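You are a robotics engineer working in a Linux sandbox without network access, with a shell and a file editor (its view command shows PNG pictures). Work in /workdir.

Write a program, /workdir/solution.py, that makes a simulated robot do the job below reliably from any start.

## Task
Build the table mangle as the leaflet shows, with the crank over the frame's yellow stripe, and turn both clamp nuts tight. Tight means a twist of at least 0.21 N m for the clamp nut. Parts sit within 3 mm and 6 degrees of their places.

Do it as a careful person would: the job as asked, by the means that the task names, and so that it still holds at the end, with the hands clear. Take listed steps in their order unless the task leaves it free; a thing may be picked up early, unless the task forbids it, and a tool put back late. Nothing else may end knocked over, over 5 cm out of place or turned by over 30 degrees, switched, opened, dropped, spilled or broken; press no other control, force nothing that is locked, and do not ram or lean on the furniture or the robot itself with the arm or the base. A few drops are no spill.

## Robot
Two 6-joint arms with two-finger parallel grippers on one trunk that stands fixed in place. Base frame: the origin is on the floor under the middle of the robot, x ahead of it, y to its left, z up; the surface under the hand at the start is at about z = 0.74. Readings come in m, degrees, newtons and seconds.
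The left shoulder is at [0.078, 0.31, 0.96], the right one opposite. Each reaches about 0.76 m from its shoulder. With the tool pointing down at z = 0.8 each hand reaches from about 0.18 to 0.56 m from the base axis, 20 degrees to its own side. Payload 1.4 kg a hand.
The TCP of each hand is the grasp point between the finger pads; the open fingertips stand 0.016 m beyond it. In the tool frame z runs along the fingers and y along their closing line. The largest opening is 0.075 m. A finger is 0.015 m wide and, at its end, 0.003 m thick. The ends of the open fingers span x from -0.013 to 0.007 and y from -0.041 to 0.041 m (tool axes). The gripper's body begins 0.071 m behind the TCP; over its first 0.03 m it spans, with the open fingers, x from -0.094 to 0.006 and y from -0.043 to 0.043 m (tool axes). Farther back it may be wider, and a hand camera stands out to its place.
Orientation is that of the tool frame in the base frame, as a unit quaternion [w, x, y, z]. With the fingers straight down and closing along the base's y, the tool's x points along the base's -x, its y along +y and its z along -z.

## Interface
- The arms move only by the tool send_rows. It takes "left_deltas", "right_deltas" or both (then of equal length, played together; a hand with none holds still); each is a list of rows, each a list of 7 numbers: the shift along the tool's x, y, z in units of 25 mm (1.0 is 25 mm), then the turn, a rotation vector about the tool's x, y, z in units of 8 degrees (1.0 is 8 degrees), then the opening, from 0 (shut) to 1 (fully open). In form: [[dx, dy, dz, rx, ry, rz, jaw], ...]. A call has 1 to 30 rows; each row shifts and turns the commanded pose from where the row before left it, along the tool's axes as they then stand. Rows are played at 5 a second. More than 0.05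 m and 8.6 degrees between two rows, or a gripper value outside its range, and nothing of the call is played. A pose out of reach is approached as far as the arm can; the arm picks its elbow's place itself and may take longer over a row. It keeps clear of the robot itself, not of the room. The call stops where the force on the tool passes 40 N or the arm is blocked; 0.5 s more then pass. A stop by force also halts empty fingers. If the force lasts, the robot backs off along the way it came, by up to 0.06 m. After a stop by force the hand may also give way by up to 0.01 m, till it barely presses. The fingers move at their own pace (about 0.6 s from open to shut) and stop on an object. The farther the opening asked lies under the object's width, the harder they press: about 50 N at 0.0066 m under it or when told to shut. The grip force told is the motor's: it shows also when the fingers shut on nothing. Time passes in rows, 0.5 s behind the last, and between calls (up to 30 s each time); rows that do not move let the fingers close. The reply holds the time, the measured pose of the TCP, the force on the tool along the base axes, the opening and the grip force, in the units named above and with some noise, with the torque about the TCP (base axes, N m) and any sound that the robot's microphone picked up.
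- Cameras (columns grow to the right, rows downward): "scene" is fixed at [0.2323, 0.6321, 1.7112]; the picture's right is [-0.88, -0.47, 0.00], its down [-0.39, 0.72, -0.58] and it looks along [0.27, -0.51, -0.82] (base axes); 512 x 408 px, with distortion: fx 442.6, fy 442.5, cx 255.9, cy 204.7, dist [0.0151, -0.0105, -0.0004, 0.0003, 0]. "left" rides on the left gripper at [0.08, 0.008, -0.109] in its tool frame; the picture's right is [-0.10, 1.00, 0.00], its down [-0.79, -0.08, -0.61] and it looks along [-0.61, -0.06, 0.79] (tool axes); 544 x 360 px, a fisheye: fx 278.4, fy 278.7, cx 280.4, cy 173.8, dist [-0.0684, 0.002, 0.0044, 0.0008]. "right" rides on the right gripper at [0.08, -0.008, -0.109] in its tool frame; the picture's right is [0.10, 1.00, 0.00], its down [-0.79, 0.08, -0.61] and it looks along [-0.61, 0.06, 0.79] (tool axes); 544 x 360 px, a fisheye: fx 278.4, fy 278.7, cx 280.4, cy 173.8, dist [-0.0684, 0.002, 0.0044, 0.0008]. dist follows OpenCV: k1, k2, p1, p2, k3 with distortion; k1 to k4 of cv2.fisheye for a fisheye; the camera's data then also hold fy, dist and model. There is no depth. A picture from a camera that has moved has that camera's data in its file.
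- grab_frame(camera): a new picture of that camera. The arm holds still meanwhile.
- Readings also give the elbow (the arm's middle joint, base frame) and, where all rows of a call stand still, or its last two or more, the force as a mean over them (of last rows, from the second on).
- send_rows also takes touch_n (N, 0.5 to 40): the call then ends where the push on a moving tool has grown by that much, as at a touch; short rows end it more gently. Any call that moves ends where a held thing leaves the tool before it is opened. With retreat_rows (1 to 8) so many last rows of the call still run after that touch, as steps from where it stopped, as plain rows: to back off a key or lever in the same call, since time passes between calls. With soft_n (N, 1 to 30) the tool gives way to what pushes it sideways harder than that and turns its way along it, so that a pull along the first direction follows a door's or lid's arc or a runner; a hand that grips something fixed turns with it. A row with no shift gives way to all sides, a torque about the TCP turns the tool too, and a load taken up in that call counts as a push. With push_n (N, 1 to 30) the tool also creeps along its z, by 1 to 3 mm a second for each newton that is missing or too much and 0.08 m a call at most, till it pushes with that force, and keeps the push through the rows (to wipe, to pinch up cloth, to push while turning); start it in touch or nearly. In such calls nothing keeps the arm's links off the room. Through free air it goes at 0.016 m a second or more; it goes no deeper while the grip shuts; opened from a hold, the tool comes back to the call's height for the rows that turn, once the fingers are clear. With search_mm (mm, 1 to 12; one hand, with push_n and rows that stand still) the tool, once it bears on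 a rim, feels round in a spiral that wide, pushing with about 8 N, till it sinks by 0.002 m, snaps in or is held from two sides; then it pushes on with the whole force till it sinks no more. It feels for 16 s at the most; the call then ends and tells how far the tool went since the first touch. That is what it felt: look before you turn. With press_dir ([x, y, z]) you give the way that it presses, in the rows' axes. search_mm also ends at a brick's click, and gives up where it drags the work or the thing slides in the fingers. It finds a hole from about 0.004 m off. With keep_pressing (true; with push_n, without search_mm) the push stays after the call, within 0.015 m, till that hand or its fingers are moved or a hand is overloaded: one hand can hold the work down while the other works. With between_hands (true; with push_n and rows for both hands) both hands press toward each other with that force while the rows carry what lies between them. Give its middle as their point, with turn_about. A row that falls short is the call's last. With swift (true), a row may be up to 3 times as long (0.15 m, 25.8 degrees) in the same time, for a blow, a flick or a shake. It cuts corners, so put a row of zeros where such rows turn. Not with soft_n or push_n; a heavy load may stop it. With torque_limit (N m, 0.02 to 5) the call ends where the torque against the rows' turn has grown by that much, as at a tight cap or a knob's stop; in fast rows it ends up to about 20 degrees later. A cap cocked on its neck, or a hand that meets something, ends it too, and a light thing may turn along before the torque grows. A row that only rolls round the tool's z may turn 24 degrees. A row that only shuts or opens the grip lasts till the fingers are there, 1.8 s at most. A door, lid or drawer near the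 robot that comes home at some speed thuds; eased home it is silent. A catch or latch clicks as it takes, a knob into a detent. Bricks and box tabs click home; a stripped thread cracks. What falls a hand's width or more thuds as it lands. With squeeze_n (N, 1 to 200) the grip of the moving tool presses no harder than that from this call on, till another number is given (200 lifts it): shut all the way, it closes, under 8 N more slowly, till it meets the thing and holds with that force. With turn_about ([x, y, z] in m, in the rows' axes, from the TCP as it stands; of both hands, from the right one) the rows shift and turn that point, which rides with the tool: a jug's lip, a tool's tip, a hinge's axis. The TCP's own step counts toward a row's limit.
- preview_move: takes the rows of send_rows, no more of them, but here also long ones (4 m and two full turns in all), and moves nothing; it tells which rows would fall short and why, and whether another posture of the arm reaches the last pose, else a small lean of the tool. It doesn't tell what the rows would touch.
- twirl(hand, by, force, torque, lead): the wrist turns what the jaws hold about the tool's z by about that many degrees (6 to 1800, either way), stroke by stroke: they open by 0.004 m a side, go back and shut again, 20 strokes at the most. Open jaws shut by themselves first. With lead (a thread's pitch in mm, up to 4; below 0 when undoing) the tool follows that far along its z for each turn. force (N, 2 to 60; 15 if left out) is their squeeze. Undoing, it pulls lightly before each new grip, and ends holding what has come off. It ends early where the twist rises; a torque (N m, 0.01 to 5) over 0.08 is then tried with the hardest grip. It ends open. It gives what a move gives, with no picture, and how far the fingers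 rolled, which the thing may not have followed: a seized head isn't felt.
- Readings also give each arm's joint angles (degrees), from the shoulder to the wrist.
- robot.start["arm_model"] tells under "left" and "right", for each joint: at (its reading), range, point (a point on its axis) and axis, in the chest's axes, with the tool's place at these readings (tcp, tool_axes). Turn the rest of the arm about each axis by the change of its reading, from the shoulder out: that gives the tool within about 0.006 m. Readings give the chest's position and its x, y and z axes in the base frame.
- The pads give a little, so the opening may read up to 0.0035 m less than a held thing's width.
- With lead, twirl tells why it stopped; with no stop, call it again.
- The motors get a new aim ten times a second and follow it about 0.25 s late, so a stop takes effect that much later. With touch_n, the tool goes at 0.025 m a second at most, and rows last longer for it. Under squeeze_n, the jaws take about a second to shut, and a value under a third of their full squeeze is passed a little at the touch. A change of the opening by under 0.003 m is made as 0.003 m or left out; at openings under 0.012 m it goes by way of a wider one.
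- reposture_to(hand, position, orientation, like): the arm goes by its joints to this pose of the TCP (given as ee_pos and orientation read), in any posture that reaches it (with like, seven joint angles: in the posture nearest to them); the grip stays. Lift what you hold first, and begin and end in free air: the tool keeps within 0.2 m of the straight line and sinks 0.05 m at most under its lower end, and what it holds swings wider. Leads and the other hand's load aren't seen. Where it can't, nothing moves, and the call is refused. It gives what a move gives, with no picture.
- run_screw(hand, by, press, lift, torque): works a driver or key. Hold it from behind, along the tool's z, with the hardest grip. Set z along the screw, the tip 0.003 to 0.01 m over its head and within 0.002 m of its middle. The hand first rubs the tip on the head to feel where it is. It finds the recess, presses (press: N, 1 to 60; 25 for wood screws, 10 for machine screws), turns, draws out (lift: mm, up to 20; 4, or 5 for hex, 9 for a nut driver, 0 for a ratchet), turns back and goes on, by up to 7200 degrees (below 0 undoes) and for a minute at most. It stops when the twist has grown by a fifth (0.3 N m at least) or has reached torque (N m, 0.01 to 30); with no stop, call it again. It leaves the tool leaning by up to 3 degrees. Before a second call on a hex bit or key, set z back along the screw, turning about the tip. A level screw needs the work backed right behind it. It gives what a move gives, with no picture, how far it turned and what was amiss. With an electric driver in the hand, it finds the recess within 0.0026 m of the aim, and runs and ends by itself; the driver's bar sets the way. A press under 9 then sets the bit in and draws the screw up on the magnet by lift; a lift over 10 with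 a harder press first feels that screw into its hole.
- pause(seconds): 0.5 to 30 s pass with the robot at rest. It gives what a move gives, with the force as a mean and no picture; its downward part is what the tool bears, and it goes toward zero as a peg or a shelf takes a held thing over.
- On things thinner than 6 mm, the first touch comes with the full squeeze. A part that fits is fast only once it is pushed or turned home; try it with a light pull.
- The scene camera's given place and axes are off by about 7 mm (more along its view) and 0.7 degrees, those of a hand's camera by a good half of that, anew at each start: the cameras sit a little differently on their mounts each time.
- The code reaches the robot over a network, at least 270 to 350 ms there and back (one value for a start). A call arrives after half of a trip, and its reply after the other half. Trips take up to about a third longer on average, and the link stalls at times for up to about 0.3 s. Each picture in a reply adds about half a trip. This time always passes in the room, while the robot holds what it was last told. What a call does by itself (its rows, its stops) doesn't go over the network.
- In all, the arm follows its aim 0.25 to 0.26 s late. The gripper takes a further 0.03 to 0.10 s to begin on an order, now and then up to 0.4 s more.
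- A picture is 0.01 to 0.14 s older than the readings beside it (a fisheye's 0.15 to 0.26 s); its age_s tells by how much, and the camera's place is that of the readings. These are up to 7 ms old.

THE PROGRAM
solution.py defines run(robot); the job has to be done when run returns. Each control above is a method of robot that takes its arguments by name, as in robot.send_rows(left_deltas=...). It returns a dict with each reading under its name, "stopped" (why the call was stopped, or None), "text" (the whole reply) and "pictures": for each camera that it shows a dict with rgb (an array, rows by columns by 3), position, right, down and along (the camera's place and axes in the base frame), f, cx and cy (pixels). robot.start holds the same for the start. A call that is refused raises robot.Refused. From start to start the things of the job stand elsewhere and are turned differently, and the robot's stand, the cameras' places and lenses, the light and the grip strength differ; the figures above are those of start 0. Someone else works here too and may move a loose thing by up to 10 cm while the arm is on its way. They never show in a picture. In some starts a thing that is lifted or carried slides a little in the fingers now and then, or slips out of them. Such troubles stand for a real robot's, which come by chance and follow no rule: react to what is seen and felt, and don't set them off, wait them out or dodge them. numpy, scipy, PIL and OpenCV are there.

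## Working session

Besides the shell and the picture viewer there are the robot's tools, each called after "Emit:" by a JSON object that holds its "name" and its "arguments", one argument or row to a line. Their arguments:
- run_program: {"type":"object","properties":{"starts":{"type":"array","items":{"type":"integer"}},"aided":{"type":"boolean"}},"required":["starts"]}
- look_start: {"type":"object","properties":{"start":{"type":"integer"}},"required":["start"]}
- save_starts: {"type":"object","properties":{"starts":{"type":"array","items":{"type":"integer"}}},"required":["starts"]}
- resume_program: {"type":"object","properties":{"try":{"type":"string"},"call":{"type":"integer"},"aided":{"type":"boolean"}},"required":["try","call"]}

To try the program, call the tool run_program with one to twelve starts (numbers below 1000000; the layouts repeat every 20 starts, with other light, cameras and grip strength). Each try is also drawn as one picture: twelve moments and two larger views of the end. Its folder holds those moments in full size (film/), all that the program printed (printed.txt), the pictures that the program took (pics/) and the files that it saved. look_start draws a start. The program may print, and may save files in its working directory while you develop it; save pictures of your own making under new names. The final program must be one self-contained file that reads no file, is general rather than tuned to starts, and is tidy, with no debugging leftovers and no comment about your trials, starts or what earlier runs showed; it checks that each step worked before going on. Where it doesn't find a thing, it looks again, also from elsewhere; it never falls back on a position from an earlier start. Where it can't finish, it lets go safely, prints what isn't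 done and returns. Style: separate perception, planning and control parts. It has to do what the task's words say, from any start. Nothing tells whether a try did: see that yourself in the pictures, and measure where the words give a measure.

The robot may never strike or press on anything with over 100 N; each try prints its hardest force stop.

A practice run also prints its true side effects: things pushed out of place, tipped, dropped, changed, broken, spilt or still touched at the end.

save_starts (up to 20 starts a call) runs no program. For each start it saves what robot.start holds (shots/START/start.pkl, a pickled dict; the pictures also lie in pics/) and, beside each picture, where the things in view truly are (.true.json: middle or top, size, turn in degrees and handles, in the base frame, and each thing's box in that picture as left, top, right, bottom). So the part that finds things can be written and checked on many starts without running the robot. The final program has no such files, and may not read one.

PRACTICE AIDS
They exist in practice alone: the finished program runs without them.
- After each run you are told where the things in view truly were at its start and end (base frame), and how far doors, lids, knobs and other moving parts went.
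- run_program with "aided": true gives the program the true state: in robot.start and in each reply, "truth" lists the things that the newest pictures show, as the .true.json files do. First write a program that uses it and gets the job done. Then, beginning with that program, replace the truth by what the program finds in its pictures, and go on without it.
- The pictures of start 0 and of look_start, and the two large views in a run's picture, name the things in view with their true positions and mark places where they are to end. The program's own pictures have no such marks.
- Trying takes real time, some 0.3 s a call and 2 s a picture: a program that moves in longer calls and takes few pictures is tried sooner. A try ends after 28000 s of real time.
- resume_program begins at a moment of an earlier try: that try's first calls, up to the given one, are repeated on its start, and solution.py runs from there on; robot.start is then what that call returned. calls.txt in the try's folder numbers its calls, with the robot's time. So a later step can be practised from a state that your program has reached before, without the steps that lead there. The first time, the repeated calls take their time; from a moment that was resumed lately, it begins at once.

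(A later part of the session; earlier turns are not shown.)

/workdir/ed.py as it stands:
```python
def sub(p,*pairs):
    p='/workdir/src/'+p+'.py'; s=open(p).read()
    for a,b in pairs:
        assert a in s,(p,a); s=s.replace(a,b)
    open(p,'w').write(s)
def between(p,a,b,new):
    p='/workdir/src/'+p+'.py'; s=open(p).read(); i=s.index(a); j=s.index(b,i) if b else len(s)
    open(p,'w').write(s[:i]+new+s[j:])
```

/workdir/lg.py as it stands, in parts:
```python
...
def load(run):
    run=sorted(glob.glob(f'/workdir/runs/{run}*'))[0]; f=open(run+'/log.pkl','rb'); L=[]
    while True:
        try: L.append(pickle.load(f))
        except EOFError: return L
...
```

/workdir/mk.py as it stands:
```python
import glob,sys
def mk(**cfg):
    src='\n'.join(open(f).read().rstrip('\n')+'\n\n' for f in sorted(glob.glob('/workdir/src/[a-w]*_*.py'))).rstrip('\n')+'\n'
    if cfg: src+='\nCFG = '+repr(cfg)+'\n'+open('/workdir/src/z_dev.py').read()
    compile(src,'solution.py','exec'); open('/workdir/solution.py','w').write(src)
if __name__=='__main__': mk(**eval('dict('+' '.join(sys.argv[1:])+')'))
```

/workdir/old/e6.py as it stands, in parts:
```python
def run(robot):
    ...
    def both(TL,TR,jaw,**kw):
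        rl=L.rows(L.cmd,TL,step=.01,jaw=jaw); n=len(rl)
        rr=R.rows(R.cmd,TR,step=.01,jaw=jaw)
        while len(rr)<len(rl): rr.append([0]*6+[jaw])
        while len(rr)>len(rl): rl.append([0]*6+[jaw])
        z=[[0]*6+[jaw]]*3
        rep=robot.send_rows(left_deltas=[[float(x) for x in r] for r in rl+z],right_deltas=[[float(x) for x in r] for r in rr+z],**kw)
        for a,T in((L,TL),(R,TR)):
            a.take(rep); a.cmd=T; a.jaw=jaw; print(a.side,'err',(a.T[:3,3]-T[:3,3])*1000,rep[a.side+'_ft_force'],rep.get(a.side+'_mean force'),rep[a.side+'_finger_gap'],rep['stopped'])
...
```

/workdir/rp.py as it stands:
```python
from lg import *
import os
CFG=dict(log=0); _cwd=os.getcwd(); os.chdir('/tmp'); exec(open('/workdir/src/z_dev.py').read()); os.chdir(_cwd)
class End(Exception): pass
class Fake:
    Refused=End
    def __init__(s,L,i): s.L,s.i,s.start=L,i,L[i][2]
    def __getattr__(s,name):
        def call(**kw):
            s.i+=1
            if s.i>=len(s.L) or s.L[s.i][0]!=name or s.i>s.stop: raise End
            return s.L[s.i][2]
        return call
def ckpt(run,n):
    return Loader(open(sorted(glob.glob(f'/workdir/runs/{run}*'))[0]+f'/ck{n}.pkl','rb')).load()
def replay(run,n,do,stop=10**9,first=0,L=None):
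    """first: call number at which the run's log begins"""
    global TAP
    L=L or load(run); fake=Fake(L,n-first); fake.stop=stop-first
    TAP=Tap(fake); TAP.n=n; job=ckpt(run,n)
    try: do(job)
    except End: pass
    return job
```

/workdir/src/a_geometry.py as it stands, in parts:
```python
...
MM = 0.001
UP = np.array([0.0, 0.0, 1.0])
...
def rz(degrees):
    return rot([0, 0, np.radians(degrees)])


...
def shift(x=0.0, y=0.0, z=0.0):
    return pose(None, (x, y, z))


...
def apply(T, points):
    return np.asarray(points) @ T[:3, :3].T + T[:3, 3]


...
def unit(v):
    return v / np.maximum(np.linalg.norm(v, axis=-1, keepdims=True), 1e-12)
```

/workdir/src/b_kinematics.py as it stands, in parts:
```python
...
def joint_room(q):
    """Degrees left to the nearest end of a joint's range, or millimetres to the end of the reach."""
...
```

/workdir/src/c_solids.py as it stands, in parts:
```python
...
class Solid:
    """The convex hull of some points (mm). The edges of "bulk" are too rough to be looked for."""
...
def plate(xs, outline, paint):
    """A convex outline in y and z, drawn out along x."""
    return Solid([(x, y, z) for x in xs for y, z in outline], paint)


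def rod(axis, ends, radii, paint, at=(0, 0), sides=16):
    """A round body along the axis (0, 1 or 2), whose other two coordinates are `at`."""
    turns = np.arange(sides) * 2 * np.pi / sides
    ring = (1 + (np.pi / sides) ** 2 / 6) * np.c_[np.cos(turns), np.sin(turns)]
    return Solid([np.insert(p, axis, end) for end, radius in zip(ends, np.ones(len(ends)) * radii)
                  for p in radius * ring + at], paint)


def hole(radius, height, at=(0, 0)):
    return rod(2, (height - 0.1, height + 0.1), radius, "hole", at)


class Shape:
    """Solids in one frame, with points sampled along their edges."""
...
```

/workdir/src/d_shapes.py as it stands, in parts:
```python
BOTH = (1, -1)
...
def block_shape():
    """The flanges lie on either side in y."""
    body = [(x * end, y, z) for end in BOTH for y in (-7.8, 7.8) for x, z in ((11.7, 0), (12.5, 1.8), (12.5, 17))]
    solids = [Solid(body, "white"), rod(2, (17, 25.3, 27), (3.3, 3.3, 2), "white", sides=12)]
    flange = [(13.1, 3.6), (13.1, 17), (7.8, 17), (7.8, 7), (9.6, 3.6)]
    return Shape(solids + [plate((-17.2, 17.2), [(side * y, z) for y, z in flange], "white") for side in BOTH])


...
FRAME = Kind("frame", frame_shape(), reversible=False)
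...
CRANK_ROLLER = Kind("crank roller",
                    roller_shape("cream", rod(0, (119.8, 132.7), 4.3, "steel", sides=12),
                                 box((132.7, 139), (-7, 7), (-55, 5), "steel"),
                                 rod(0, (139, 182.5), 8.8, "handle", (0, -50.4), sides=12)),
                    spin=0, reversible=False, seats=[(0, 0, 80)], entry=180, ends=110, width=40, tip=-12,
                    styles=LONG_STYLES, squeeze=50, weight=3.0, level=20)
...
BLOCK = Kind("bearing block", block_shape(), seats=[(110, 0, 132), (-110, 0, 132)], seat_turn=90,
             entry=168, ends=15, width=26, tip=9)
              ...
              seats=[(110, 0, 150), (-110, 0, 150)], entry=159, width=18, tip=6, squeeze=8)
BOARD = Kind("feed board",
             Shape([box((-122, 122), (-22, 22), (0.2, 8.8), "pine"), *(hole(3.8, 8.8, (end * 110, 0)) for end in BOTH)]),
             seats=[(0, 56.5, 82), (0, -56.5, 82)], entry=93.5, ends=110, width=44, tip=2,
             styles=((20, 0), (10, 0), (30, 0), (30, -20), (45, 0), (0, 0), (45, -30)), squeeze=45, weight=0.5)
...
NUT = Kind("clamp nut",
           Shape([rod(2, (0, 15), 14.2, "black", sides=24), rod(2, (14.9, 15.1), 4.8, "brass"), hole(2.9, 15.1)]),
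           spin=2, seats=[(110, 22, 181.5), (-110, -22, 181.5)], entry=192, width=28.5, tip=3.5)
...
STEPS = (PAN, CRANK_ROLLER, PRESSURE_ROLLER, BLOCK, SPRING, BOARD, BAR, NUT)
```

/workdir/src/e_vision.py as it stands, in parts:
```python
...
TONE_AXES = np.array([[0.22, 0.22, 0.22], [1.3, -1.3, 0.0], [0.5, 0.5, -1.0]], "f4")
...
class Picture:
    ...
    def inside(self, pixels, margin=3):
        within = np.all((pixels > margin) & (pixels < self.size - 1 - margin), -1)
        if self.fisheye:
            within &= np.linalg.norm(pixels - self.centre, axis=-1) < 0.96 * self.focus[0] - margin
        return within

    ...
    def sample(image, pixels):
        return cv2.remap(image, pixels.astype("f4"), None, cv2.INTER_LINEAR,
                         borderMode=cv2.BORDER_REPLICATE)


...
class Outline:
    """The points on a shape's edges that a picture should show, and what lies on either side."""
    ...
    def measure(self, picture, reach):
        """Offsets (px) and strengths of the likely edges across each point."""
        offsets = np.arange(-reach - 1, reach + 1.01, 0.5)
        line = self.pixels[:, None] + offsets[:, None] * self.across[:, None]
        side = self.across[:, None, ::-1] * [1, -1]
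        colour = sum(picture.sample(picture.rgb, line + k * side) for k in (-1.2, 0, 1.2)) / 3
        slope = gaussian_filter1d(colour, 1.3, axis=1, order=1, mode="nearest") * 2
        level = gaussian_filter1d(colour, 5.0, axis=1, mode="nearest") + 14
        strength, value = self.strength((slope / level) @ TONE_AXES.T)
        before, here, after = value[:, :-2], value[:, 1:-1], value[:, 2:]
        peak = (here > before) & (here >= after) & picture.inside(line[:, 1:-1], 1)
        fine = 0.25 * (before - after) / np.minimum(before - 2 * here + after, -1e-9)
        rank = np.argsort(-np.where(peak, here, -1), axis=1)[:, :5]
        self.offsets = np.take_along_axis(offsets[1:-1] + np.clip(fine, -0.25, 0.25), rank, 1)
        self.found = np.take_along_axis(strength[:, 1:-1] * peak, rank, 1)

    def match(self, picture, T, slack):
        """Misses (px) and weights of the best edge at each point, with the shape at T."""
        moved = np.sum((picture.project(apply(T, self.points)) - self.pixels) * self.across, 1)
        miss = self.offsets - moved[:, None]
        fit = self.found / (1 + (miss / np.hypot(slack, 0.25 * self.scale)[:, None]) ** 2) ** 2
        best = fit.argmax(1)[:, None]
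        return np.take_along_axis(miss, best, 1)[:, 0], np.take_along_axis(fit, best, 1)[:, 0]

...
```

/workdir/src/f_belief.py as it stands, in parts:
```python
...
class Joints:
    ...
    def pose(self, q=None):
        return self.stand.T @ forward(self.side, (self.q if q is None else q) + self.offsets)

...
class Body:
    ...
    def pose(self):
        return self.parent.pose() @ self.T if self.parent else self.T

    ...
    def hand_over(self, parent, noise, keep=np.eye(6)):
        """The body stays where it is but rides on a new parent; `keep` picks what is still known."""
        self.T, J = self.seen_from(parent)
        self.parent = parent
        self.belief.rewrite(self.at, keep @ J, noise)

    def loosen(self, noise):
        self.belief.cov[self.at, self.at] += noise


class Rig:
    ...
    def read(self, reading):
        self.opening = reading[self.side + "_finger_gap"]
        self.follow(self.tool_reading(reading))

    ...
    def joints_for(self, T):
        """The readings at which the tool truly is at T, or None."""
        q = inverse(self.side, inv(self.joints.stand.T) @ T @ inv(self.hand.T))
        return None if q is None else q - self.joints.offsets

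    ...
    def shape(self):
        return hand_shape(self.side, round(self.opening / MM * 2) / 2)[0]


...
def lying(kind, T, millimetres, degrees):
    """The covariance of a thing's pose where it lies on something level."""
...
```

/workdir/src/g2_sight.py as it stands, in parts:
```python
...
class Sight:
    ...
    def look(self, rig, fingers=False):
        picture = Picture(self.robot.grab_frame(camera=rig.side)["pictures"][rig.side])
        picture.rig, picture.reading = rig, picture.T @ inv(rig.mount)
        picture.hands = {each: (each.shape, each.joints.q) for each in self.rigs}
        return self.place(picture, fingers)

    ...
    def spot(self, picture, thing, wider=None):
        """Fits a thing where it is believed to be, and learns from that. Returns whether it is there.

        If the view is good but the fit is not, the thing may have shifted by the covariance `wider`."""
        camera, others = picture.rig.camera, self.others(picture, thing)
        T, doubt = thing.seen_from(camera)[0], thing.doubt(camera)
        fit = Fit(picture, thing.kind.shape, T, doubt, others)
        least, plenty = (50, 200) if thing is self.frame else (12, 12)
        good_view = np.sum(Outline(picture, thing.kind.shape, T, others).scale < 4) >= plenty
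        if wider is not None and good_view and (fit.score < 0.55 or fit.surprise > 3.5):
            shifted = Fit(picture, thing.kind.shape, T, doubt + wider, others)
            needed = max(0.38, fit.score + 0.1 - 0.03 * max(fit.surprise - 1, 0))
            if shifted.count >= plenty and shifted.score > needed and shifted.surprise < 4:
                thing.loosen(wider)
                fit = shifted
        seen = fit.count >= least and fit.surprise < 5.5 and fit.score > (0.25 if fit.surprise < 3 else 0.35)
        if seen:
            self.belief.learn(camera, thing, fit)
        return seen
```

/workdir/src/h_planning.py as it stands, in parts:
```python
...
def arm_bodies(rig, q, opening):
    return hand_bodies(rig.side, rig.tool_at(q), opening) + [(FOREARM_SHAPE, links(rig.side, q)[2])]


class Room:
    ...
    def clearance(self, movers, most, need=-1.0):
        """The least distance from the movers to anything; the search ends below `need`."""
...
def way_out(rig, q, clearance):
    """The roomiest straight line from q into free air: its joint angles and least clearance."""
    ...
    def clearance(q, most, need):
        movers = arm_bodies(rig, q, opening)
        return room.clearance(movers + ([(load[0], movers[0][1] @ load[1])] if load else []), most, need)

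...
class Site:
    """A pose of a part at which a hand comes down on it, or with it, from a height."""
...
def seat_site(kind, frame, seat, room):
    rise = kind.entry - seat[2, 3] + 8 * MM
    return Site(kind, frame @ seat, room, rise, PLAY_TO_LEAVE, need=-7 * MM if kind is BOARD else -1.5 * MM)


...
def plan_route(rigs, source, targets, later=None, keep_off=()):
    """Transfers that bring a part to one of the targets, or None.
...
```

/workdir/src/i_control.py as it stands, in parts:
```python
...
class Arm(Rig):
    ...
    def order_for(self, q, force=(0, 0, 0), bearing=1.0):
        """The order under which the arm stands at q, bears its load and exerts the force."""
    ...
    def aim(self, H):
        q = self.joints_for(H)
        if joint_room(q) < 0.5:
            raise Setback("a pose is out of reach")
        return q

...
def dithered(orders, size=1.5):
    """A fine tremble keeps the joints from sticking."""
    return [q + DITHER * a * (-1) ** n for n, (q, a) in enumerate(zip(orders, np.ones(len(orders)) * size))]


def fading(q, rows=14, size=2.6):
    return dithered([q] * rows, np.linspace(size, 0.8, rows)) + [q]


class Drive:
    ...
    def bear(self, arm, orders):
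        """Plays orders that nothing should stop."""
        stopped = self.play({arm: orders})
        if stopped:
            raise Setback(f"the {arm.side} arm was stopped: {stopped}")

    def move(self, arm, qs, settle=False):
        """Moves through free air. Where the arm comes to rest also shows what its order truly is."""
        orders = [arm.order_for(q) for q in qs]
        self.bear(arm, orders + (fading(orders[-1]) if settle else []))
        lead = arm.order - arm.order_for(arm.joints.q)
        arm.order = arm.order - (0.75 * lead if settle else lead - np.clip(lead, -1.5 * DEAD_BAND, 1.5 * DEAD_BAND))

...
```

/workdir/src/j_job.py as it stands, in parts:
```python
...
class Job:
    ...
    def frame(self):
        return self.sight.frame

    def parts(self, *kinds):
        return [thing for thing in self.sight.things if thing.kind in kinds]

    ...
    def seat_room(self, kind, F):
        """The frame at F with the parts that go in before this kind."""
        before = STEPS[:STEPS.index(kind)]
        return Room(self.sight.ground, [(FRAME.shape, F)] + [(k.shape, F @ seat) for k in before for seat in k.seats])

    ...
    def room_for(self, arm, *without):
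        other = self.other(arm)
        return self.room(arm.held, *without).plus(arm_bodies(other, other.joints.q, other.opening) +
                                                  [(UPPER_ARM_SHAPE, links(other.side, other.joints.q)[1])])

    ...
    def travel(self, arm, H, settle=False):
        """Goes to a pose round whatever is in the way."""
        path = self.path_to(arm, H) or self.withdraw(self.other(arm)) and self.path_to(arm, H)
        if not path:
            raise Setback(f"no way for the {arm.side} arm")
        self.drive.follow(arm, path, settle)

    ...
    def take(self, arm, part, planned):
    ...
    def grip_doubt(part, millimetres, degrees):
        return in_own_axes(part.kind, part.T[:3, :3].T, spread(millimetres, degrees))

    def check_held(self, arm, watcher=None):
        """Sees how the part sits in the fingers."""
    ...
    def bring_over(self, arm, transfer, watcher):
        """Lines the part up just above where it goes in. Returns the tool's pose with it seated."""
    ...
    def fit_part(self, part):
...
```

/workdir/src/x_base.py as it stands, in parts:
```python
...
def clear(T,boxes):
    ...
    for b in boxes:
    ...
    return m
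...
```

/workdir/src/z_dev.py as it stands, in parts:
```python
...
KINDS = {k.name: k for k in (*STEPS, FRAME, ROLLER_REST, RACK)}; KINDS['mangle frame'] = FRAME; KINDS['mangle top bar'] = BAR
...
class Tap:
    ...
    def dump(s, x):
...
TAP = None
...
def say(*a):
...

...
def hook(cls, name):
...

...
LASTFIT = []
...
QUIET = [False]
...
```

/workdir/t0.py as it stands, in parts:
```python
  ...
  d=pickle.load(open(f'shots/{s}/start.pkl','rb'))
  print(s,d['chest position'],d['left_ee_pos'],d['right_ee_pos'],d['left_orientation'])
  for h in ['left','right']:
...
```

```bash
cd /workdir; cat > t12.py <<'E'
exec(open('rp.py').read())
L=load('032_start10'); 
for i in range(338,346):
    r=L[i][2]; print(i,L[i][0],len(L[i][1].get('right_deltas',[])),r.get('right_ee_pos'),r.get('right_finger_gap'),[(t['centre'],t['yaw'],t['tilt']) for t in r.get('truth',[]) if t['name']=='feed board'])
job=ckpt('032_start10',335); print([(p.parent is job.frame,p.pose()[:3,3]) for p in job.parts(BOARD)])
L=load('032_start8')
job=replay('032_start8',260,lambda j:j.fit_part([p for p in j.parts(BOARD) if p.parent is not j.frame][0]),stop=266,L=L) if 0 else None
def do(j):
    global J; J=j
    try: j.fit_part([p for p in j.parts(BOARD) if p.parent is not j.frame][0])
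    except Setback as e: print(e)
G0={}
@hook(Job,'path_to')
def _(orig,self,arm,H):
    r=orig(self,arm,H); G0['H']=H
    if not r:
        room=self.room_for(arm); load_=(arm.held.kind.shape,arm.held.T); goal=arm.joints_for(H); print('goal',goal,joint_room(goal),H[:3,3],'now',arm.joints.q)
        def cl(q,most,need):
            m=arm_bodies(arm,q,arm.opening); return room.clearance(m+[(load_[0],m[0][1]@load_[1])],most,need)
        for q in (arm.joints.q,goal):
            o=way_out(arm,q,cl); print(cl(q,.03,-1),o[0] and len(o[0]),o[1])
    return r
replay('032_start8',260,do,stop=266,L=L)
E
python t12.py
```

```text
338 grab_frame 0 None None [([0.486, 0.015, 0.826], 90.0, 0), ([0.545, -0.346, 0.758], 11.0, 0)]
339 send_rows 23 [0.5422, -0.3476, 0.7747] 0.0601 [([0.486, 0.015, 0.826], 90.0, 0), ([0.545, -0.346, 0.758], 11.0, 0)]
340 send_rows 16 [0.5421, -0.3473, 0.7731] 0.0601 [([0.486, 0.015, 0.826], 90.0, 0), ([0.545, -0.346, 0.758], 11.0, 0)]
341 send_rows 3 [0.5421, -0.3472, 0.7731] 0.0429 [([0.486, 0.015, 0.826], 90.0, 0), ([0.545, -0.347, 0.758], 11.0, 0)]
342 send_rows 4 [0.5391, -0.3466, 0.8075] 0.0439 [([0.486, 0.015, 0.826], 90.0, 0), ([0.542, -0.346, 0.787], 11.0, 2)]
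343 send_rows 30 [0.5418, -0.346, 0.8144] 0.0 [([0.486, 0.015, 0.826], 90.0, 0), ([0.542, -0.348, 0.758], 11.0, 0)]
344 send_rows 5 [0.5416, -0.3467, 0.8136] 0.0 [([0.486, 0.015, 0.826], 90.0, 0), ([0.542, -0.348, 0.758], 11.0, 0)]
345 send_rows 3 [0.5417, -0.3466, 0.8136] 0.0158 [([0.486, 0.015, 0.826], 90.0, 0), ([0.542, -0.348, 0.758], 11.0, 0)]
[(True, array([0.5, 0. , 0.8])), (False, array([ 0.5, -0.3,  0.8]))]
goal [34.3 58.1 44.3 67.9 16.2 56.6] 18.167425587823267 [ 0.5 -0.   0.9] now [-14.7  16.7 126.   19.1  -2.    0.3]
0.029249630411108007 1 0.02
0.0048890028791060795 None None
[266 794s] SETBACK no way for the right arm
no way for the right arm
```

```bash
cd /workdir; cat > bench.py <<'E'
"""perception-only replay of take + first approach of every fit_part in a batch"""
exec(open('rp.py').read())
import re,sys
QUIET[0]=True
def episodes(pat):
    for d in sorted(glob.glob(f'runs/{pat}_*')):
        L=load(d[5:]); ev=[]
        for line in open(d+'/dev.txt'):
            m=re.match(r'\[(\d+) \d+s\] +(.*)',line)
            if m: ev.append((int(m.group(1)),m.group(2)))
        for i,(n,t) in enumerate(ev):
            if t.startswith('===== fit_part') and ev[i+1][1].startswith('take'):
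                side=ev[i+1][1].split()[1]; shut=None
                for n2,t2 in ev[i+1:]:
                    if t2.startswith('jaws') and shut is None: shut=n2
                    if t2.startswith(('rub','SETBACK','let_go')): break
                if t2.startswith('rub'): yield d,n,n2,shut,side,KINDS[t[15:]],L[n:n2+1]
if __name__=='__main__':
    E=[]
    for d,n,n2,shut,side,kind,L in episodes(sys.argv[1]): E.append((d,n,n2,shut,side,kind.name,L))
    pickle.dump(E,open('bench.pkl','wb')); print(len(E))
E
python bench.py 032; ls -la bench.pkl; cat > b2.py <<'E'
exec(open('rp.py').read())
QUIET[0]=True
E=pickle.load(open('bench.pkl','rb'))
def bench(names,verbose=False):
  global TAP
  for name in names:
    rows=[]
    for d,n,n2,shut,side,nm_,L in E:
        if nm_!=name: continue
        kind=KINDS[name]; fake=Fake(L,0); fake.stop=1e9; TAP=Tap(fake); job=ckpt(d[5:],n); arm=job.arms[side=='right']
        part=[p for p in job.parts(kind) if p.parent is not job.frame][0]; out=[]
        for i in range(1,len(L)):
            nme,kw,r=L[i]
            if nme=='send_rows':
                fake.i=i
                for a in job.arms: a.read(r)
                if n+i==shut:
                    part.hand_over(arm.hand,np.zeros((6,6))); part.T[1,3]=0; part.loosen(job.grip_doubt(part,0.6,1.5)); arm.held=part
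            elif kw['camera']==side:
                fake.i=i-1; LASTFIT.clear()
                if arm.held: job.check_held(arm)
                else: job.sight.spot(job.sight.look(arm),part,lying(kind,part.pose(),6,6))
                tr=[np.array(x['centre']) for x in r['truth'] if KINDS.get(x['name']) is kind]; fr=[x for x in r['truth'] if KINDS.get(x['name']) is FRAME]
                c=apply(part.pose(),kind.shape.middle)
                if kind is CRANK_ROLLER: c=apply(part.pose(),[.0325,0,-.0196])
                if tr and fr:
                    e=min((c-t for t in tr),key=np.linalg.norm)-(job.frame.pose()[:3,3]-fr[0]['centre'])*[1,1,0]*bool(arm.held)
                    v=unit(c-arm.camera.pose()[:3,3]); s=unit(np.cross(v,UP)); out.append(np.array([e@v,e@s,e@np.cross(s,v)])*1e3)
                    tilt=np.degrees(np.arccos(min(1,abs(part.pose()[2,2]))))
        rows.append(out[-1])
        if verbose: print('  ',d[9:],n,*out,'tilt %.0f'%tilt,' '.join(f'{f.score:.2f}/{f.count:.0f}' for f in LASTFIT))
    a=np.array(rows); print(name,len(a),'mean',a.mean(0),'sd',a.std(0),'worst %.1f'%np.linalg.norm(a,axis=1).max())
if __name__=='__main__': bench([k.name for k in STEPS])
E
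time python b2.py
```

```text
81
-rw-r--r-- 1 agent agent 198909430 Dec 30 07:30 bench.pkl
drip pan 11 mean [ 0.1 -0.3  0.2] sd [2.8 0.7 1.8] worst 7.9
crank roller 7 mean [-0.7 -0.2  0.2] sd [0.7 0.5 0.6] worst 2.3
pressure roller 7 mean [ 0.  -0.2 -0.4] sd [0.9 0.4 0.5] worst 2.0
bearing block 14 mean [1.5 0.3 0.6] sd [1.1 0.5 0.6] worst 4.4
rubber spring 14 mean [1.4 0.2 0.3] sd [1.6 0.2 0.7] worst 5.1
feed board 8 mean [-1.3  0.8 -0.7] sd [1.5 1.1 0.8] worst 4.8
top bar 4 mean [-0.2  1.   0.7] sd [2.  0.9 1.2] worst 4.4
clamp nut 16 mean [ 2.5 -0.   0.2] sd [1.1 0.5 0.5] worst 4.5
real	0m38.780s
user	1m15.371s
sys	0m0.886s
```

```bash
cd /workdir; cat > b3.py <<'E'
exec(open('b2.py').read().replace("__main__","x"))
for r,h in ((14.2,15),(13.9,15),(13.7,15),(13.9,14.6)):
    NUT.shape=Shape([rod(2, (0, h), r, "black", sides=24), rod(2, (h-.1, h+.1), 4.8, "brass"), hole(2.9, h+.1)]); print(r,h,end=' '); bench(['clamp nut'],r==13.9 and h==15)
bench(['rubber spring'],True)
E
time python b3.py | cut -c1-150
```

```text
14.2 15 clamp nut 16 mean [ 2.5 -0.   0.2] sd [1.1 0.5 0.5] worst 4.5
13.9 15    start0 332 [-0.7 -0.6 -0.1] [1.  0.2 0.9] [ 1.7 -0.   0.9] tilt 0 0.60/106
   start0 386 [-0.  -0.7  0.9] [1.5 0.2 1.2] [ 1.  -0.3  0.2] tilt 1 0.58/106
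   start0 424 [0.4 0.1 0.4] [-0.2 -0.2 -0.6] [-0.1  0.1 -0.1] tilt 0 0.64/101
   start0 482 [1.8 0.9 2.1] [ 2.2 -0.   0.1] [ 2.  -0.  -0.5] tilt 0 0.67/104
   start10 412 [2.  1.4 3.4] [1.8 0.4 0.7] [1.9 0.2 0.6] tilt 1 0.47/104 0.49/108
   start10 469 [1.9 0.4 3.2] [ 4.  -0.3  0.5] [3.6 0.2 1. ] tilt 1 0.52/102 0.51/101
   start10 524 [2.  1.1 3.4] [3.4 0.5 0.7] [ 3.2 -0.4  0. ] tilt 0 0.52/101 0.52/106
   start10 579 [2.6 1.  4.2] [3.5 0.3 0.4] [ 3.3 -0.6  0.8] tilt 2 0.53/103 0.50/107
   start10 634 [2.7 1.  4.1] [4.  0.5 0.3] [ 4.  -0.6 -0.1] tilt 1 0.56/100
   start10 689 [2.6 0.8 4.1] [ 1.9 -0.4 -0.4] [ 2.1 -0.3 -0.3] tilt 5 0.48/104 0.49/109
   start10 711 [1.9 1.6 2.1] [ 2.  -0.8 -0.7] [ 2.1 -0.5 -0.2] tilt 1 0.53/97 0.56/97
   start4 423 [0.3 0.6 0.6] [-0.7  1.   0.4] [-0.1  0.7  0.1] tilt 1 0.65/102
   start4 481 [ 0.4 -0.1  1. ] [-0.3  0.6 -0.5] [ 0.7  0.8 -0.2] tilt 0 0.60/95
   start4 502 [-0.5 -1.  -0.4] [ 2.3 -0.1  0.6] [ 2.5 -0.1  0.9] tilt 1 0.50/106 0.51/108
   start9 381 [-0.5 -2.   0.5] [1.8 0.1 0.4] [ 1.3  0.3 -0.1] tilt 0 0.57/94
   start9 412 [0.5 0.7 0.2] [-0.6 -0.2 -0.7] tilt 2 0.48/100 0.52/98
clamp nut 16 mean [ 1.8 -0.   0.2] sd [1.3 0.4 0.5] worst 4.0
13.7 15 clamp nut 16 mean [ 1.3 -0.   0.2] sd [1.3 0.4 0.6] worst 3.6
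13.9 14.6 clamp nut 16 mean [ 1.5 -0.   0.2] sd [1.3 0.4 0.5] worst 3.8
   start0 221 [0.7 0.8 1.4] [-0.   0.4 -0.2] [-0.3  0.2  0.3] tilt 0 0.49/61 0.33/44
   start0 242 [ 0.1 -0.3  1.1] [ 0.6 -0.3  0.3] [ 1.3 -0.2  0.6] tilt 0 0.52/48 0.55/52
   start10 211 [1.  0.1 0.2] [ 2.1 -0.5 -0.3] [ 5.3  0.  -0.5] [ 5.   0.2 -0.6] tilt 1 0.68/28
   start10 270 [0.9 1.2 1.9] [1.3 0.3 0.6] [1.9 0.6 0.4] tilt 0 0.51/49 0.61/44
   start10 289 [-0.1  0.8  1.1] [ 0.7  0.5 -0.1] [0.6 0.3 0.3] tilt 9 0.38/65 0.48/67
   start3 281 [0.5 1.2 0.4] [-0.9  0.6 -0.1] [0.3 0.1 0.8] tilt 11 0.41/46 0.64/40
   start3 303 [0.9 1.7 2.3] [ 0.4  0.1 -0.1] [-0.2  0.4  0.1] tilt 1 0.49/64 0.48/63
   start4 284 [ 0.1 -0.8 -0.2] [2.7 0.  0.7] [ 2.5  0.6 -0.1] tilt 1 0.70/46
   start4 305 [0.4 0.4 0. ] [1.5 0.  0.4] [0.8 0.5 0.4] tilt 0 0.47/65 0.46/63
   start7 347 [ 1.8 -1.1  2.4] [4.1 1.2 2.5] [4.5 0.1 2.3] tilt 1 0.49/21 0.38/11
   start8 209 [ 0.1 -0.6  0.1] [ 0.2 -0.1 -0.1] [-0.5 -0.2 -0.4] tilt 0 0.47/59 0.24/57
   start8 229 [-0.3 -0.  -0.1] [0.8 0.5 0.5] [0.5 0.  0.7] tilt 0 0.58/41
   start9 273 [ 0.7 -1.9  1.1] [ 0.6 -0.1  0.3] [1.1 0.3 0.1] tilt 1 0.61/35
   start9 296 [1.2 2.1 1.5] [ 1.7 -0.6 -0.7] [ 1.4  0.2 -0.7] tilt 0 0.52/54 0.58/55
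rubber spring 14 mean [1.4 0.2 0.3] sd [1.6 0.2 0.7] worst 5.1
real	0m38.036s
user	1m13.439s
sys	0m1.356s
```

```bash
cd /workdir; cat > b3.py <<'E'
exec(open('b2.py').read().replace("__main__","x"))
def mk(gam,lv):
  def measure(self, picture, reach):
        offsets = np.arange(-reach - 1, reach + 1.01, 0.5)
        line = self.pixels[:, None] + offsets[:, None] * self.across[:, None]
        side = self.across[:, None, ::-1] * [1, -1]
        colour = sum(picture.sample(picture.rgb, line + k * side) for k in (-1.2, 0, 1.2)) / 3
        slope = gaussian_filter1d(colour, 1.3, axis=1, order=1, mode="nearest") * 2
        level = gaussian_filter1d(colour, 5.0, axis=1, mode="nearest") + 14
        strength, value = self.strength((slope / level) @ TONE_AXES.T)
        value = value * level.mean(2)**lv * (gaussian_filter1d(colour, 1.3, axis=1, mode="nearest").mean(2)+14)**gam
        before, here, after = value[:, :-2], value[:, 1:-1], value[:, 2:]
        peak = (here > before) & (here >= after) & picture.inside(line[:, 1:-1], 1)
        fine = 0.25 * (before - after) / np.minimum(before - 2 * here + after, -1e-9)
        rank = np.argsort(-np.where(peak, strength[:,1:-1], -1), axis=1)[:, :5]
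        self.offsets = np.take_along_axis(offsets[1:-1] + np.clip(fine, -0.25, 0.25), rank, 1)
        self.found = np.take_along_axis(strength[:, 1:-1] * peak, rank, 1)
  Outline.measure=measure
for g in (0,.6):
    mk(g,1); print('gam',g); bench([k.name for k in STEPS])
E
time python b3.py | cut -c1-150
```

```text
gam 0
drip pan 11 mean [ 0.4 -0.3  0.2] sd [3.3 0.8 1.9] worst 10.2
crank roller 7 mean [-0.5 -0.1  0.2] sd [0.8 0.4 0.5] worst 2.2
pressure roller 7 mean [ 0.3 -0.2 -0.2] sd [0.8 0.4 0.4] worst 1.5
bearing block 14 mean [1.7 0.2 0.6] sd [1.  0.5 0.5] worst 4.5
rubber spring 14 mean [1.2 0.1 0.4] sd [1.8 0.3 0.8] worst 7.2
feed board 8 mean [-0.8  0.5 -0.5] sd [1.1 1.1 0.7] worst 3.0
top bar 4 mean [-1.9  0.3  0.4] sd [1.1 0.7 0.9] worst 3.1
clamp nut 16 mean [ 2.  -0.1  0.2] sd [1.4 0.5 0.5] worst 4.2
gam 0.6
drip pan 11 mean [-0.2 -0.2 -0.2] sd [1.7 0.6 1.8] worst 4.5
crank roller 7 mean [ 0.1 -0.1  0. ] sd [1.  0.4 0.5] worst 1.8
pressure roller 7 mean [ 0.6 -0.2 -0. ] sd [0.9 0.4 0.5] worst 2.7
bearing block 14 mean [2.1 0.2 0.8] sd [1.1 0.5 0.5] worst 4.9
rubber spring 14 mean [ 0.3 -0.   0.4] sd [1.2 0.6 0.8] worst 4.6
feed board 8 mean [ 0.2  0.4 -0.3] sd [0.6 1.  1. ] worst 2.2
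top bar 4 mean [-0.5  1.   0.9] sd [2.2 1.2 1.2] worst 5.3
clamp nut 16 mean [ 2.1 -0.1  0.1] sd [1.3 0.4 0.5] worst 4.2
real	1m12.883s
user	2m22.658s
sys	0m1.482s
```

```bash
cd /workdir; python - <<'E'
from ed import *
sub('src/e_vision.py',('''        strength, value = self.strength((slope / level) @ TONE_AXES.T)
''','''        strength, value = self.strength((slope / level) @ TONE_AXES.T)
        # Blur mixes light, not grey values, so an edge lies a little toward its bright side.
        value *= level.mean(2) * (gaussian_filter1d(colour.mean(2), 1.3, axis=1, mode="nearest") + 14) ** 0.6
'''),("np.where(peak, here, -1)","np.where(peak, strength[:, 1:-1], -1)"))
E
cat > b3.py <<'E'
exec(open('b2.py').read().replace("__main__","x"))
for r,c in ((13.7,0),(14.1,1),(13.9,.8)):
    NUT.shape=Shape([rod(2, (0, c+.01, 14.9-c,14.91), (r-c,r,r,r-c), "black", sides=24), rod(2, (14.8, 15), 4.8, "brass"), hole(2.9, 15)]); print(r,c,end=' '); bench(['clamp nut'])
def block_shape(a,b,c):
    body = [(x * end, y, z) for end in BOTH for y in (-7.8+b, 7.8-b) for x, z in ((11.7-a, 0), (12.5-a, 1.8), (12.5-a, 17-c))]
    solids = [Solid(body, "white"), rod(2, (17-c, 25.3, 27), (3.3, 3.3, 2), "white", sides=12)]
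    flange = [(13.1-b, 3.6), (13.1-b, 17-c), (7.8-b, 17-c), (7.8-b, 7), (9.6-b, 3.6)]
    return Shape(solids + [plate((-17.2+a, 17.2-a), [(side * y, z) for y, z in flange], "white") for side in BOTH])
for p in ((.25,0,0),(0,.25,0),(.3,.3,.2)):
    BLOCK.shape=block_shape(*p); print(p,end=' '); bench(['bearing block'],p[2])
E
time python b3.py | cut -c1-150
```

```text
13.7 0 clamp nut 16 mean [ 1.2 -0.1  0.2] sd [1.5 0.5 0.6] worst 3.8
14.1 1 clamp nut 16 mean [ 0.5 -0.   0.1] sd [1.3 0.5 0.5] worst 2.8
13.9 0.8 clamp nut 16 mean [ 0.5 -0.   0.1] sd [1.2 0.5 0.6] worst 2.7
(0.25, 0, 0) bearing block 14 mean [1.2 0.3 0.5] sd [1.  0.5 0.6] worst 4.1
(0, 0.25, 0) bearing block 14 mean [0.4 0.3 0.7] sd [1.  0.4 0.6] worst 2.6
(0.3, 0.3, 0.2)    start0 177 [-0.5  0.1  0.4] [0.2 0.2 0.8] [0.5 0.7 0.5] tilt 0 0.53/102 0.46/103
   start0 198 [1.1 0.3 0.8] [0.4 0.  0.9] [-0.5  0.6  1.2] tilt 0 0.54/93 0.52/99
   start10 169 [1.1 0.7 1.1] [0.3 0.1 1.1] [-0.2  0.3  1. ] tilt 0 0.51/96 0.55/90
   start10 190 [0.9 1.3 0.5] [ 0.7 -0.2  0.9] [ 0.2 -0.3  0.6] tilt 1 0.44/100 0.46/104
   start3 226 [1.6 1.3 1.4] [-0.9 -0.   0.5] [-1.2  0.1  0.7] tilt 0 0.50/95 0.49/96
   start3 257 [2.3 0.9 1. ] [-0.6  0.1  0.6] [-1.   0.6  1.7] tilt 1 0.42/100 0.27/107
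   start4 238 [2.1 0.5 2.1] [-0.   0.1  1.2] [-0.3  0.   1.6] tilt 0 0.56/97
   start4 261 [-0.2  0.8 -0.3] [2.4 0.2 1. ] [1.4 0.9 0.5] tilt 0 0.38/98 0.41/102
   start7 279 [-0.1 -0.6 -0.2] [-0.5  0.5  1.3] [-1.5  0.5  1.2] tilt 0 0.41/96 0.40/102
   start7 324 [ 1.5 -0.8  1. ] [0.3 0.6 1.3] [2.2 0.2 0.4] tilt 0 0.23/100 0.19/95
   start8 163 [ 2.1 -2.4  1.5] [-0.9 -0.1  1.1] [-1.1  0.7  0.6] tilt 0 0.40/98 0.41/97
   start8 184 [ 0.4 -0.   1.2] [-0.3  0.2 -0.7] [-1.4 -0.3 -0.2] tilt 0 0.64/96
   start9 228 [2.8 1.1 2.1] [-0.4 -0.5  0.3] [-0.9  0.1  0.1] tilt 0 0.34/97 0.34/95
   start9 250 [ 0.2 -0.6  0.8] [-0.1 -0.5  0.5] [-0.2 -0.9 -0. ] tilt 0 0.47/96 0.49/101
bearing block 14 mean [-0.3  0.2  0.7] sd [1.  0.5 0.6] worst 2.3Traceback (most recent call last):
  File "<stdin>", line 2, in <module>
  File "/workdir/ed.py", line 2, in sub
    p='/workdir/src/'+p+'.py'; s=open(p).read()
                                 ~~~~^^^
FileNotFoundError: [Errno 2] No such file or directory: '/workdir/src/src/e_vision.py.py'

real	0m43.816s
user	1m24.915s
sys	0m1.481s
```

```bash
cd /workdir; cat ed.py mkx.py; python - <<'E'
from ed import *
sub('e_vision',('''        strength, value = self.strength((slope / level) @ TONE_AXES.T)
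''','''        strength, value = self.strength((slope / level) @ TONE_AXES.T)
        # Blur mixes light, not grey values, so an edge lies a little toward its bright side.
        value *= level.mean(2) * (gaussian_filter1d(colour.mean(2), 1.3, axis=1, mode="nearest") + 14) ** 0.6
'''),("np.where(peak, here, -1)","np.where(peak, strength[:, 1:-1], -1)"))
sub('d_shapes',("for y in (-7.8, 7.8) for x","for y in (-7.5, 7.5) for x"),("[(13.1, 3.6), (13.1, 17), (7.8, 17), (7.8, 7), (9.6, 3.6)]","[(12.8, 3.6), (12.8, 17), (7.5, 17), (7.5, 7), (9.3, 3.6)]"),
 ('''Shape([rod(2, (0, 15), 14.2, "black", sides=24), rod(2, (14.9, 15.1), 4.8, "brass"), hole(2.9, 15.1)]),''',
  '''Shape([rod(2, (0, 0.8, 14.1, 14.9), (13.1, 13.9, 13.9, 13.1), "black", sides=24),
                  rod(2, (14.8, 15), 4.8, "brass"), hole(2.9, 15)]),'''))
sub('g2_sight',('''            if shifted.count >= plenty and shifted.score > needed and shifted.surprise < 4:
''','''            needed = 0.2 + (needed - 0.2) * max(1, min(fit.count / max(shifted.count, 1), 1.5))
            if shifted.count >= plenty and shifted.score > needed and shifted.surprise < 4:
'''))
E
python b2.py; cat exp1.py
```

```text
def sub(p,*pairs):
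    p='/workdir/src/'+p+'.py'; s=open(p).read()
    for a,b in pairs:
        assert a in s,(p,a); s=s.replace(a,b)
    open(p,'w').write(s)
def between(p,a,b,new):
    p='/workdir/src/'+p+'.py'; s=open(p).read(); i=s.index(a); j=s.index(b,i) if b else len(s)
    open(p,'w').write(s[:i]+new+s[j:])
import mk,sys
mk.mk(do="G.update(locals()); exec("+repr(open('/workdir/exp1.py').read())+",G)",**eval('dict('+' '.join(sys.argv[1:])+')'))
drip pan 11 mean [-0.2 -0.2 -0.2] sd [1.7 0.6 1.8] worst 4.5
crank roller 7 mean [ 0.1 -0.1  0. ] sd [1.  0.4 0.5] worst 1.8
pressure roller 7 mean [ 0.6 -0.2 -0. ] sd [0.9 0.4 0.5] worst 2.7
bearing block 14 mean [0.8 0.1 0.8] sd [1.  0.4 0.5] worst 3.3
rubber spring 14 mean [ 0.3 -0.1  0.3] sd [1.1 0.6 0.8] worst 4.5
feed board 8 mean [ 0.2  0.4 -0.3] sd [0.6 1.  1. ] worst 2.2
top bar 4 mean [-0.5  1.   0.9] sd [2.2 1.2 1.2] worst 5.3
clamp nut 16 mean [ 0.1 -0.1  0. ] sd [1.4 0.5 0.5] worst 2.9
for t in job.sight.things: t.tight=False
for n in job.parts(NUT): n.seat=shift(z=.0065)@n.seat
for n in job.parts(NUT): job.fit_part(n)
for n in job.parts(NUT):
    job.tighten(n); TIGHT=0.9
```

```bash
cd /workdir; cat > exp1.py <<'E'
for t in job.sight.things: t.tight=False
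for n in job.parts(NUT): n.seat=shift(z=.0065)@n.seat
part=job.parts(NUT)[0]; kind=NUT
seat = seat_site(kind, job.frame.pose(), part.seat, job.seat_room(kind, job.frame.pose()))
route = plan_route(job.arms, Site(kind, part.pose(), job.room(part)), [seat]); t=route[0]; arm=t.rig
job.take(arm,part,t.take); above=shift(z=t.site.rise)@t.leave; job.travel(arm,above,settle=True)
H=job.bring_over(arm,t,None); rim=shift(z=kind.entry-part.seat[2,3])@H; D=job.drive
def where():
    tr=[x for x in TAP.truth if x['name']=='clamp nut' and x['centre'][2]>.85]
    return ((arm.hand.pose()@part.T)[:3,3]-(rim@part.T)[:3,3])*1e3
def touch(top,F):
    a,b=arm.order_for(arm.aim(shift(z=-1.5*MM)@top)),arm.order_for(arm.aim(top),-F*UP)
    D.bear(arm,[*np.linspace(arm.order,a,4)[1:],*dithered(np.linspace(a,b,5)[1:])]+fading(b,3,2.))
def arc(top,F,R0,R1,a0,a1,n,d=1.5):
    D.bear(arm,dithered([arm.order_for(arm.aim(shift(*r*MM*rz(a)[:,0])@top),-F*UP) for r,a in zip(np.linspace(R0,R1,n+1)[1:],np.linspace(a0,a1,n+1)[1:])],d))
def lift(top): D.move(arm,dithered(arm.line(shift(z=4*MM)@top,.004)),settle=True)
top=shift(0,.008,0)@rim
for F,d in ((3,1.5),(1.5,1.5),(3,2.5)):
    lift(top); touch(top,F); out=[where()]; a=0;R=0
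    for R1 in (4,4,6.5,6.5,9,9):
        arc(top,F,R,R1,a,a+180,6,d); a+=180; R=R1; out.append(where())
        if out[-1][2]<-4: break
    say('NOTE',F,d,*[o for o in out[:4]]); say('NOTE','   ',*out[4:])
    D.move(arm,dithered(arm.line(shift(z=8*MM)@rim,.004)),settle=True)
rng=np.random.default_rng(0)
for k in range(16):
    F=(2,3)[k%2]
    off=3.5*MM*rz(k//2*45)[:,0]; top=shift(*off)@rim
    lift(top); touch(top,F); out=[where()]; R=1.5
    for R1 in (5,7,9,11):
        if out[-1][2]<-4: break
        arc(top,F,R,R1,0,450,12); R=R1; out.append(where())
    say('NOTE',k,F,out[0],*[o for o in out[1:]])
    D.move(arm,dithered(arm.line(shift(z=8*MM)@rim,.004)),settle=True)
E
python mkx.py "ck='/workdir/runs/026_start5/ck324.pkl',log=0"
```

```text
(no output)
```

Emit:
{"name": "resume_program", "arguments": {
  "try": "026_start5",
  "call": 324,
  "aided": true
}}

```text
start 5: the program ran to its end; ended at 1519 s after 120 calls; force stops 0; side effects: none; picture: runs/033_start5/film.png
truly, at the start (base frame, m): mangle frame middle [0.516, -0.036, 0.836], turned -87.0 degrees; crank roller middle [0.475, 0.178, 0.759], turned 3.0 degrees; pressure roller middle [0.437, 0.264, 0.766], turned 3.0 degrees; drip pan middle [0.491, 0.427, 0.75], turned 41.0 degrees; mangle top bar middle [0.485, -0.244, 0.767], turned 176.0 degrees; bearing block middle [0.309, 0.082, 0.753], turned 46.0 degrees; feed board middle [0.567, -0.445, 0.758], turned -2.0 degrees; rubber spring middle [0.288, 0.183, 0.748], turned 129.0 degrees; bearing block middle [0.369, -0.04, 0.753], turned -92.0 degrees; feed board middle [0.569, -0.37, 0.758], turned -2.0 degrees; rubber spring middle [0.382, -0.111, 0.748], turned 63.0 degrees; clamp nut middle [0.32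, -0.192, 0.747], turned -20.0 degrees; clamp nut middle [0.314, -0.124, 0.747], turned -176.0 degrees; roller rest middle [0.439, 0.229, 0.754], turned -87.0 degrees; ribbed board middle [0.57, -0.36, 0.747], turned -92.0 degrees
truly, at the end (base frame, m): mangle frame middle [0.426, -0.005, 0.836], turned -92.0 degrees; crank roller middle [0.475, 0.178, 0.759], turned 3.0 degrees; pressure roller middle [0.437, 0.264, 0.766], turned 3.0 degrees; drip pan middle [0.491, 0.427, 0.75], turned 41.0 degrees; mangle top bar middle [0.426, -0.005, 0.922], turned -92.0 degrees; bearing block middle [0.309, 0.082, 0.753], turned 46.0 degrees; feed board middle [0.567, -0.445, 0.758], turned -2.0 degrees; rubber spring middle [0.288, 0.183, 0.748], turned 129.0 degrees; bearing block middle [0.302, -0.023, 0.754], turned -45.0 degrees; feed board middle [0.371, -0.002, 0.826], turned 88.0 degrees; rubber spring middle [0.348, -0.498, 0.748], turned 3.0 degrees; clamp nut middle [0.444, -0.115, 0.929], turned -44.0 degrees; clamp nut middle [0.314, -0.124, 0.747], turned -176.0 degrees; leaflet middle [0.792, -0.093, 0.873], turned -94.0 degrees; ribbed board middle [0.57, -0.36, 0.747], turned -92.0 degrees; roller rest middle [0.439, 0.229, 0.754], turned -87.0 degrees
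[345 1166s] NOTE 3 1.5 [-0.3  8.6 -1.3] [-0.4  8.6 -0.9] [-1.   6.6 -1.3] [-4.   7.9 -1.1]
[345 1166s] NOTE     [ 1.3  4.7 -1.1] [-3.6  7.3 -0.8] [ 1.7  2.4 -1.1]
[354 1191s] NOTE 1.5 1.5 [ 0.1  8.3 -0.6] [-1.   7.7 -0.1] [ 1.7  4.5 -0.8] [-2.3  7.2 -0.1]
[354 1191s] NOTE     [ 3.6  3.2 -0.5] [-6.   8.5 -0.2] [5.7 3.4 0.5]
[363 1216s] NOTE 3 2.5 [ 0.5  8.4 -0.9] [-0.5  7.5  0.1] [-0.1  3.8 -0.4] [-2.5  5.8 -0.4]
[363 1216s] NOTE     [ 0.4  4.4 -0.3] [-4.5  7.2 -0.2] [ 2.   2.8 -0.4]
[370 1241s] NOTE 0 2 [ 3.5 -1.8 -0.7] [ 3.5 -0.9 -0.5] [ 5.7 -0.5 -0.2] [ 6.1  1.5 -0.6] [ 9.2  2.1 -0.1]
[377 1266s] NOTE 1 3 [ 2.  -0.6 -0.5] [ 2.3  0.7 -0.7] [ 2.7  0.5 -0.2] [ 5.   2.3 -0.4] [-2.1  0.2 -9.8]
[384 1292s] NOTE 2 2 [ 2.4  1.1 -0.4] [1.5 3.1 0.1] [3.4 2.4 0.4] [4.6 3.6 0.2] [5.1 6.1 0.1]
[391 1318s] NOTE 3 3 [ 2.7  3.  -0.7] [ 1.6  2.  -0.1] [ 0.3  3.  -0.2] [ 2.   2.7 -0.2] [ 4.1  3.4 -0. ]
[398 1343s] NOTE 4 2 [-1.4  2.3 -0.5] [-0.8  3.1  0. ] [ 0.7  3.6 -0. ] [ 1.7  5.6 -0.1] [2.6 8.4 0. ]
[404 1365s] NOTE 5 3 [-0.6  2.  -1. ] [-0.9  3.2 -0.5] [-1.   4.3 -0.5] [ -2.4   0.2 -10. ]
[411 1391s] NOTE 6 2 [-3.4  1.7 -0.5] [-3.6  3.8 -0.1] [-2.5  4.4 -0.1] [-0.3  6.1 -0.1] [ 0.2  8.5 -0.2]
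[416 1410s] NOTE 7 3 [-4.2  0.8 -0.9] [-4.1  1.5 -0.9] [-2.7  0.4 -6.6]
[421 1429s] NOTE 8 2 [-3.9 -2.3 -1. ] [-3.3 -0.6 -0.7] [-2.7  0.4 -6.7]
[428 1454s] NOTE 9 3 [-2.8  0.6 -1.2] [-3.7  2.2 -0.6] [-4.7 -0.5 -0.8] [-3.1  0.3 -2.9] [-2.4  0.5 -9.7]
[431 1468s] NOTE 10 2 [-1.6 -1.5 -8.3]
[434 1481s] NOTE 11 3 [-1.9 -2.6 -6.8]
[437 1493s] NOTE 12 2 [-1.1 -2.8 -4.9]
[444 1519s] STOPPED stopped in row 10 (right hand): the held thing left the tool; the commanded pose is now th
[444 1519s] SETBACK the right arm was stopped: stopped in row 10 (right hand): the held thing left the tool; t
<module>:32 
arc:15 
bear:1479 raise Setback(f"the {arm.side} arm was stopped: {stopped}") Setback('the right arm was stopped: stopped in row 10 (right hand): the held thing left the tool; the commanded pose is now the measured one')
[444 1519s] end, cpu 5
```

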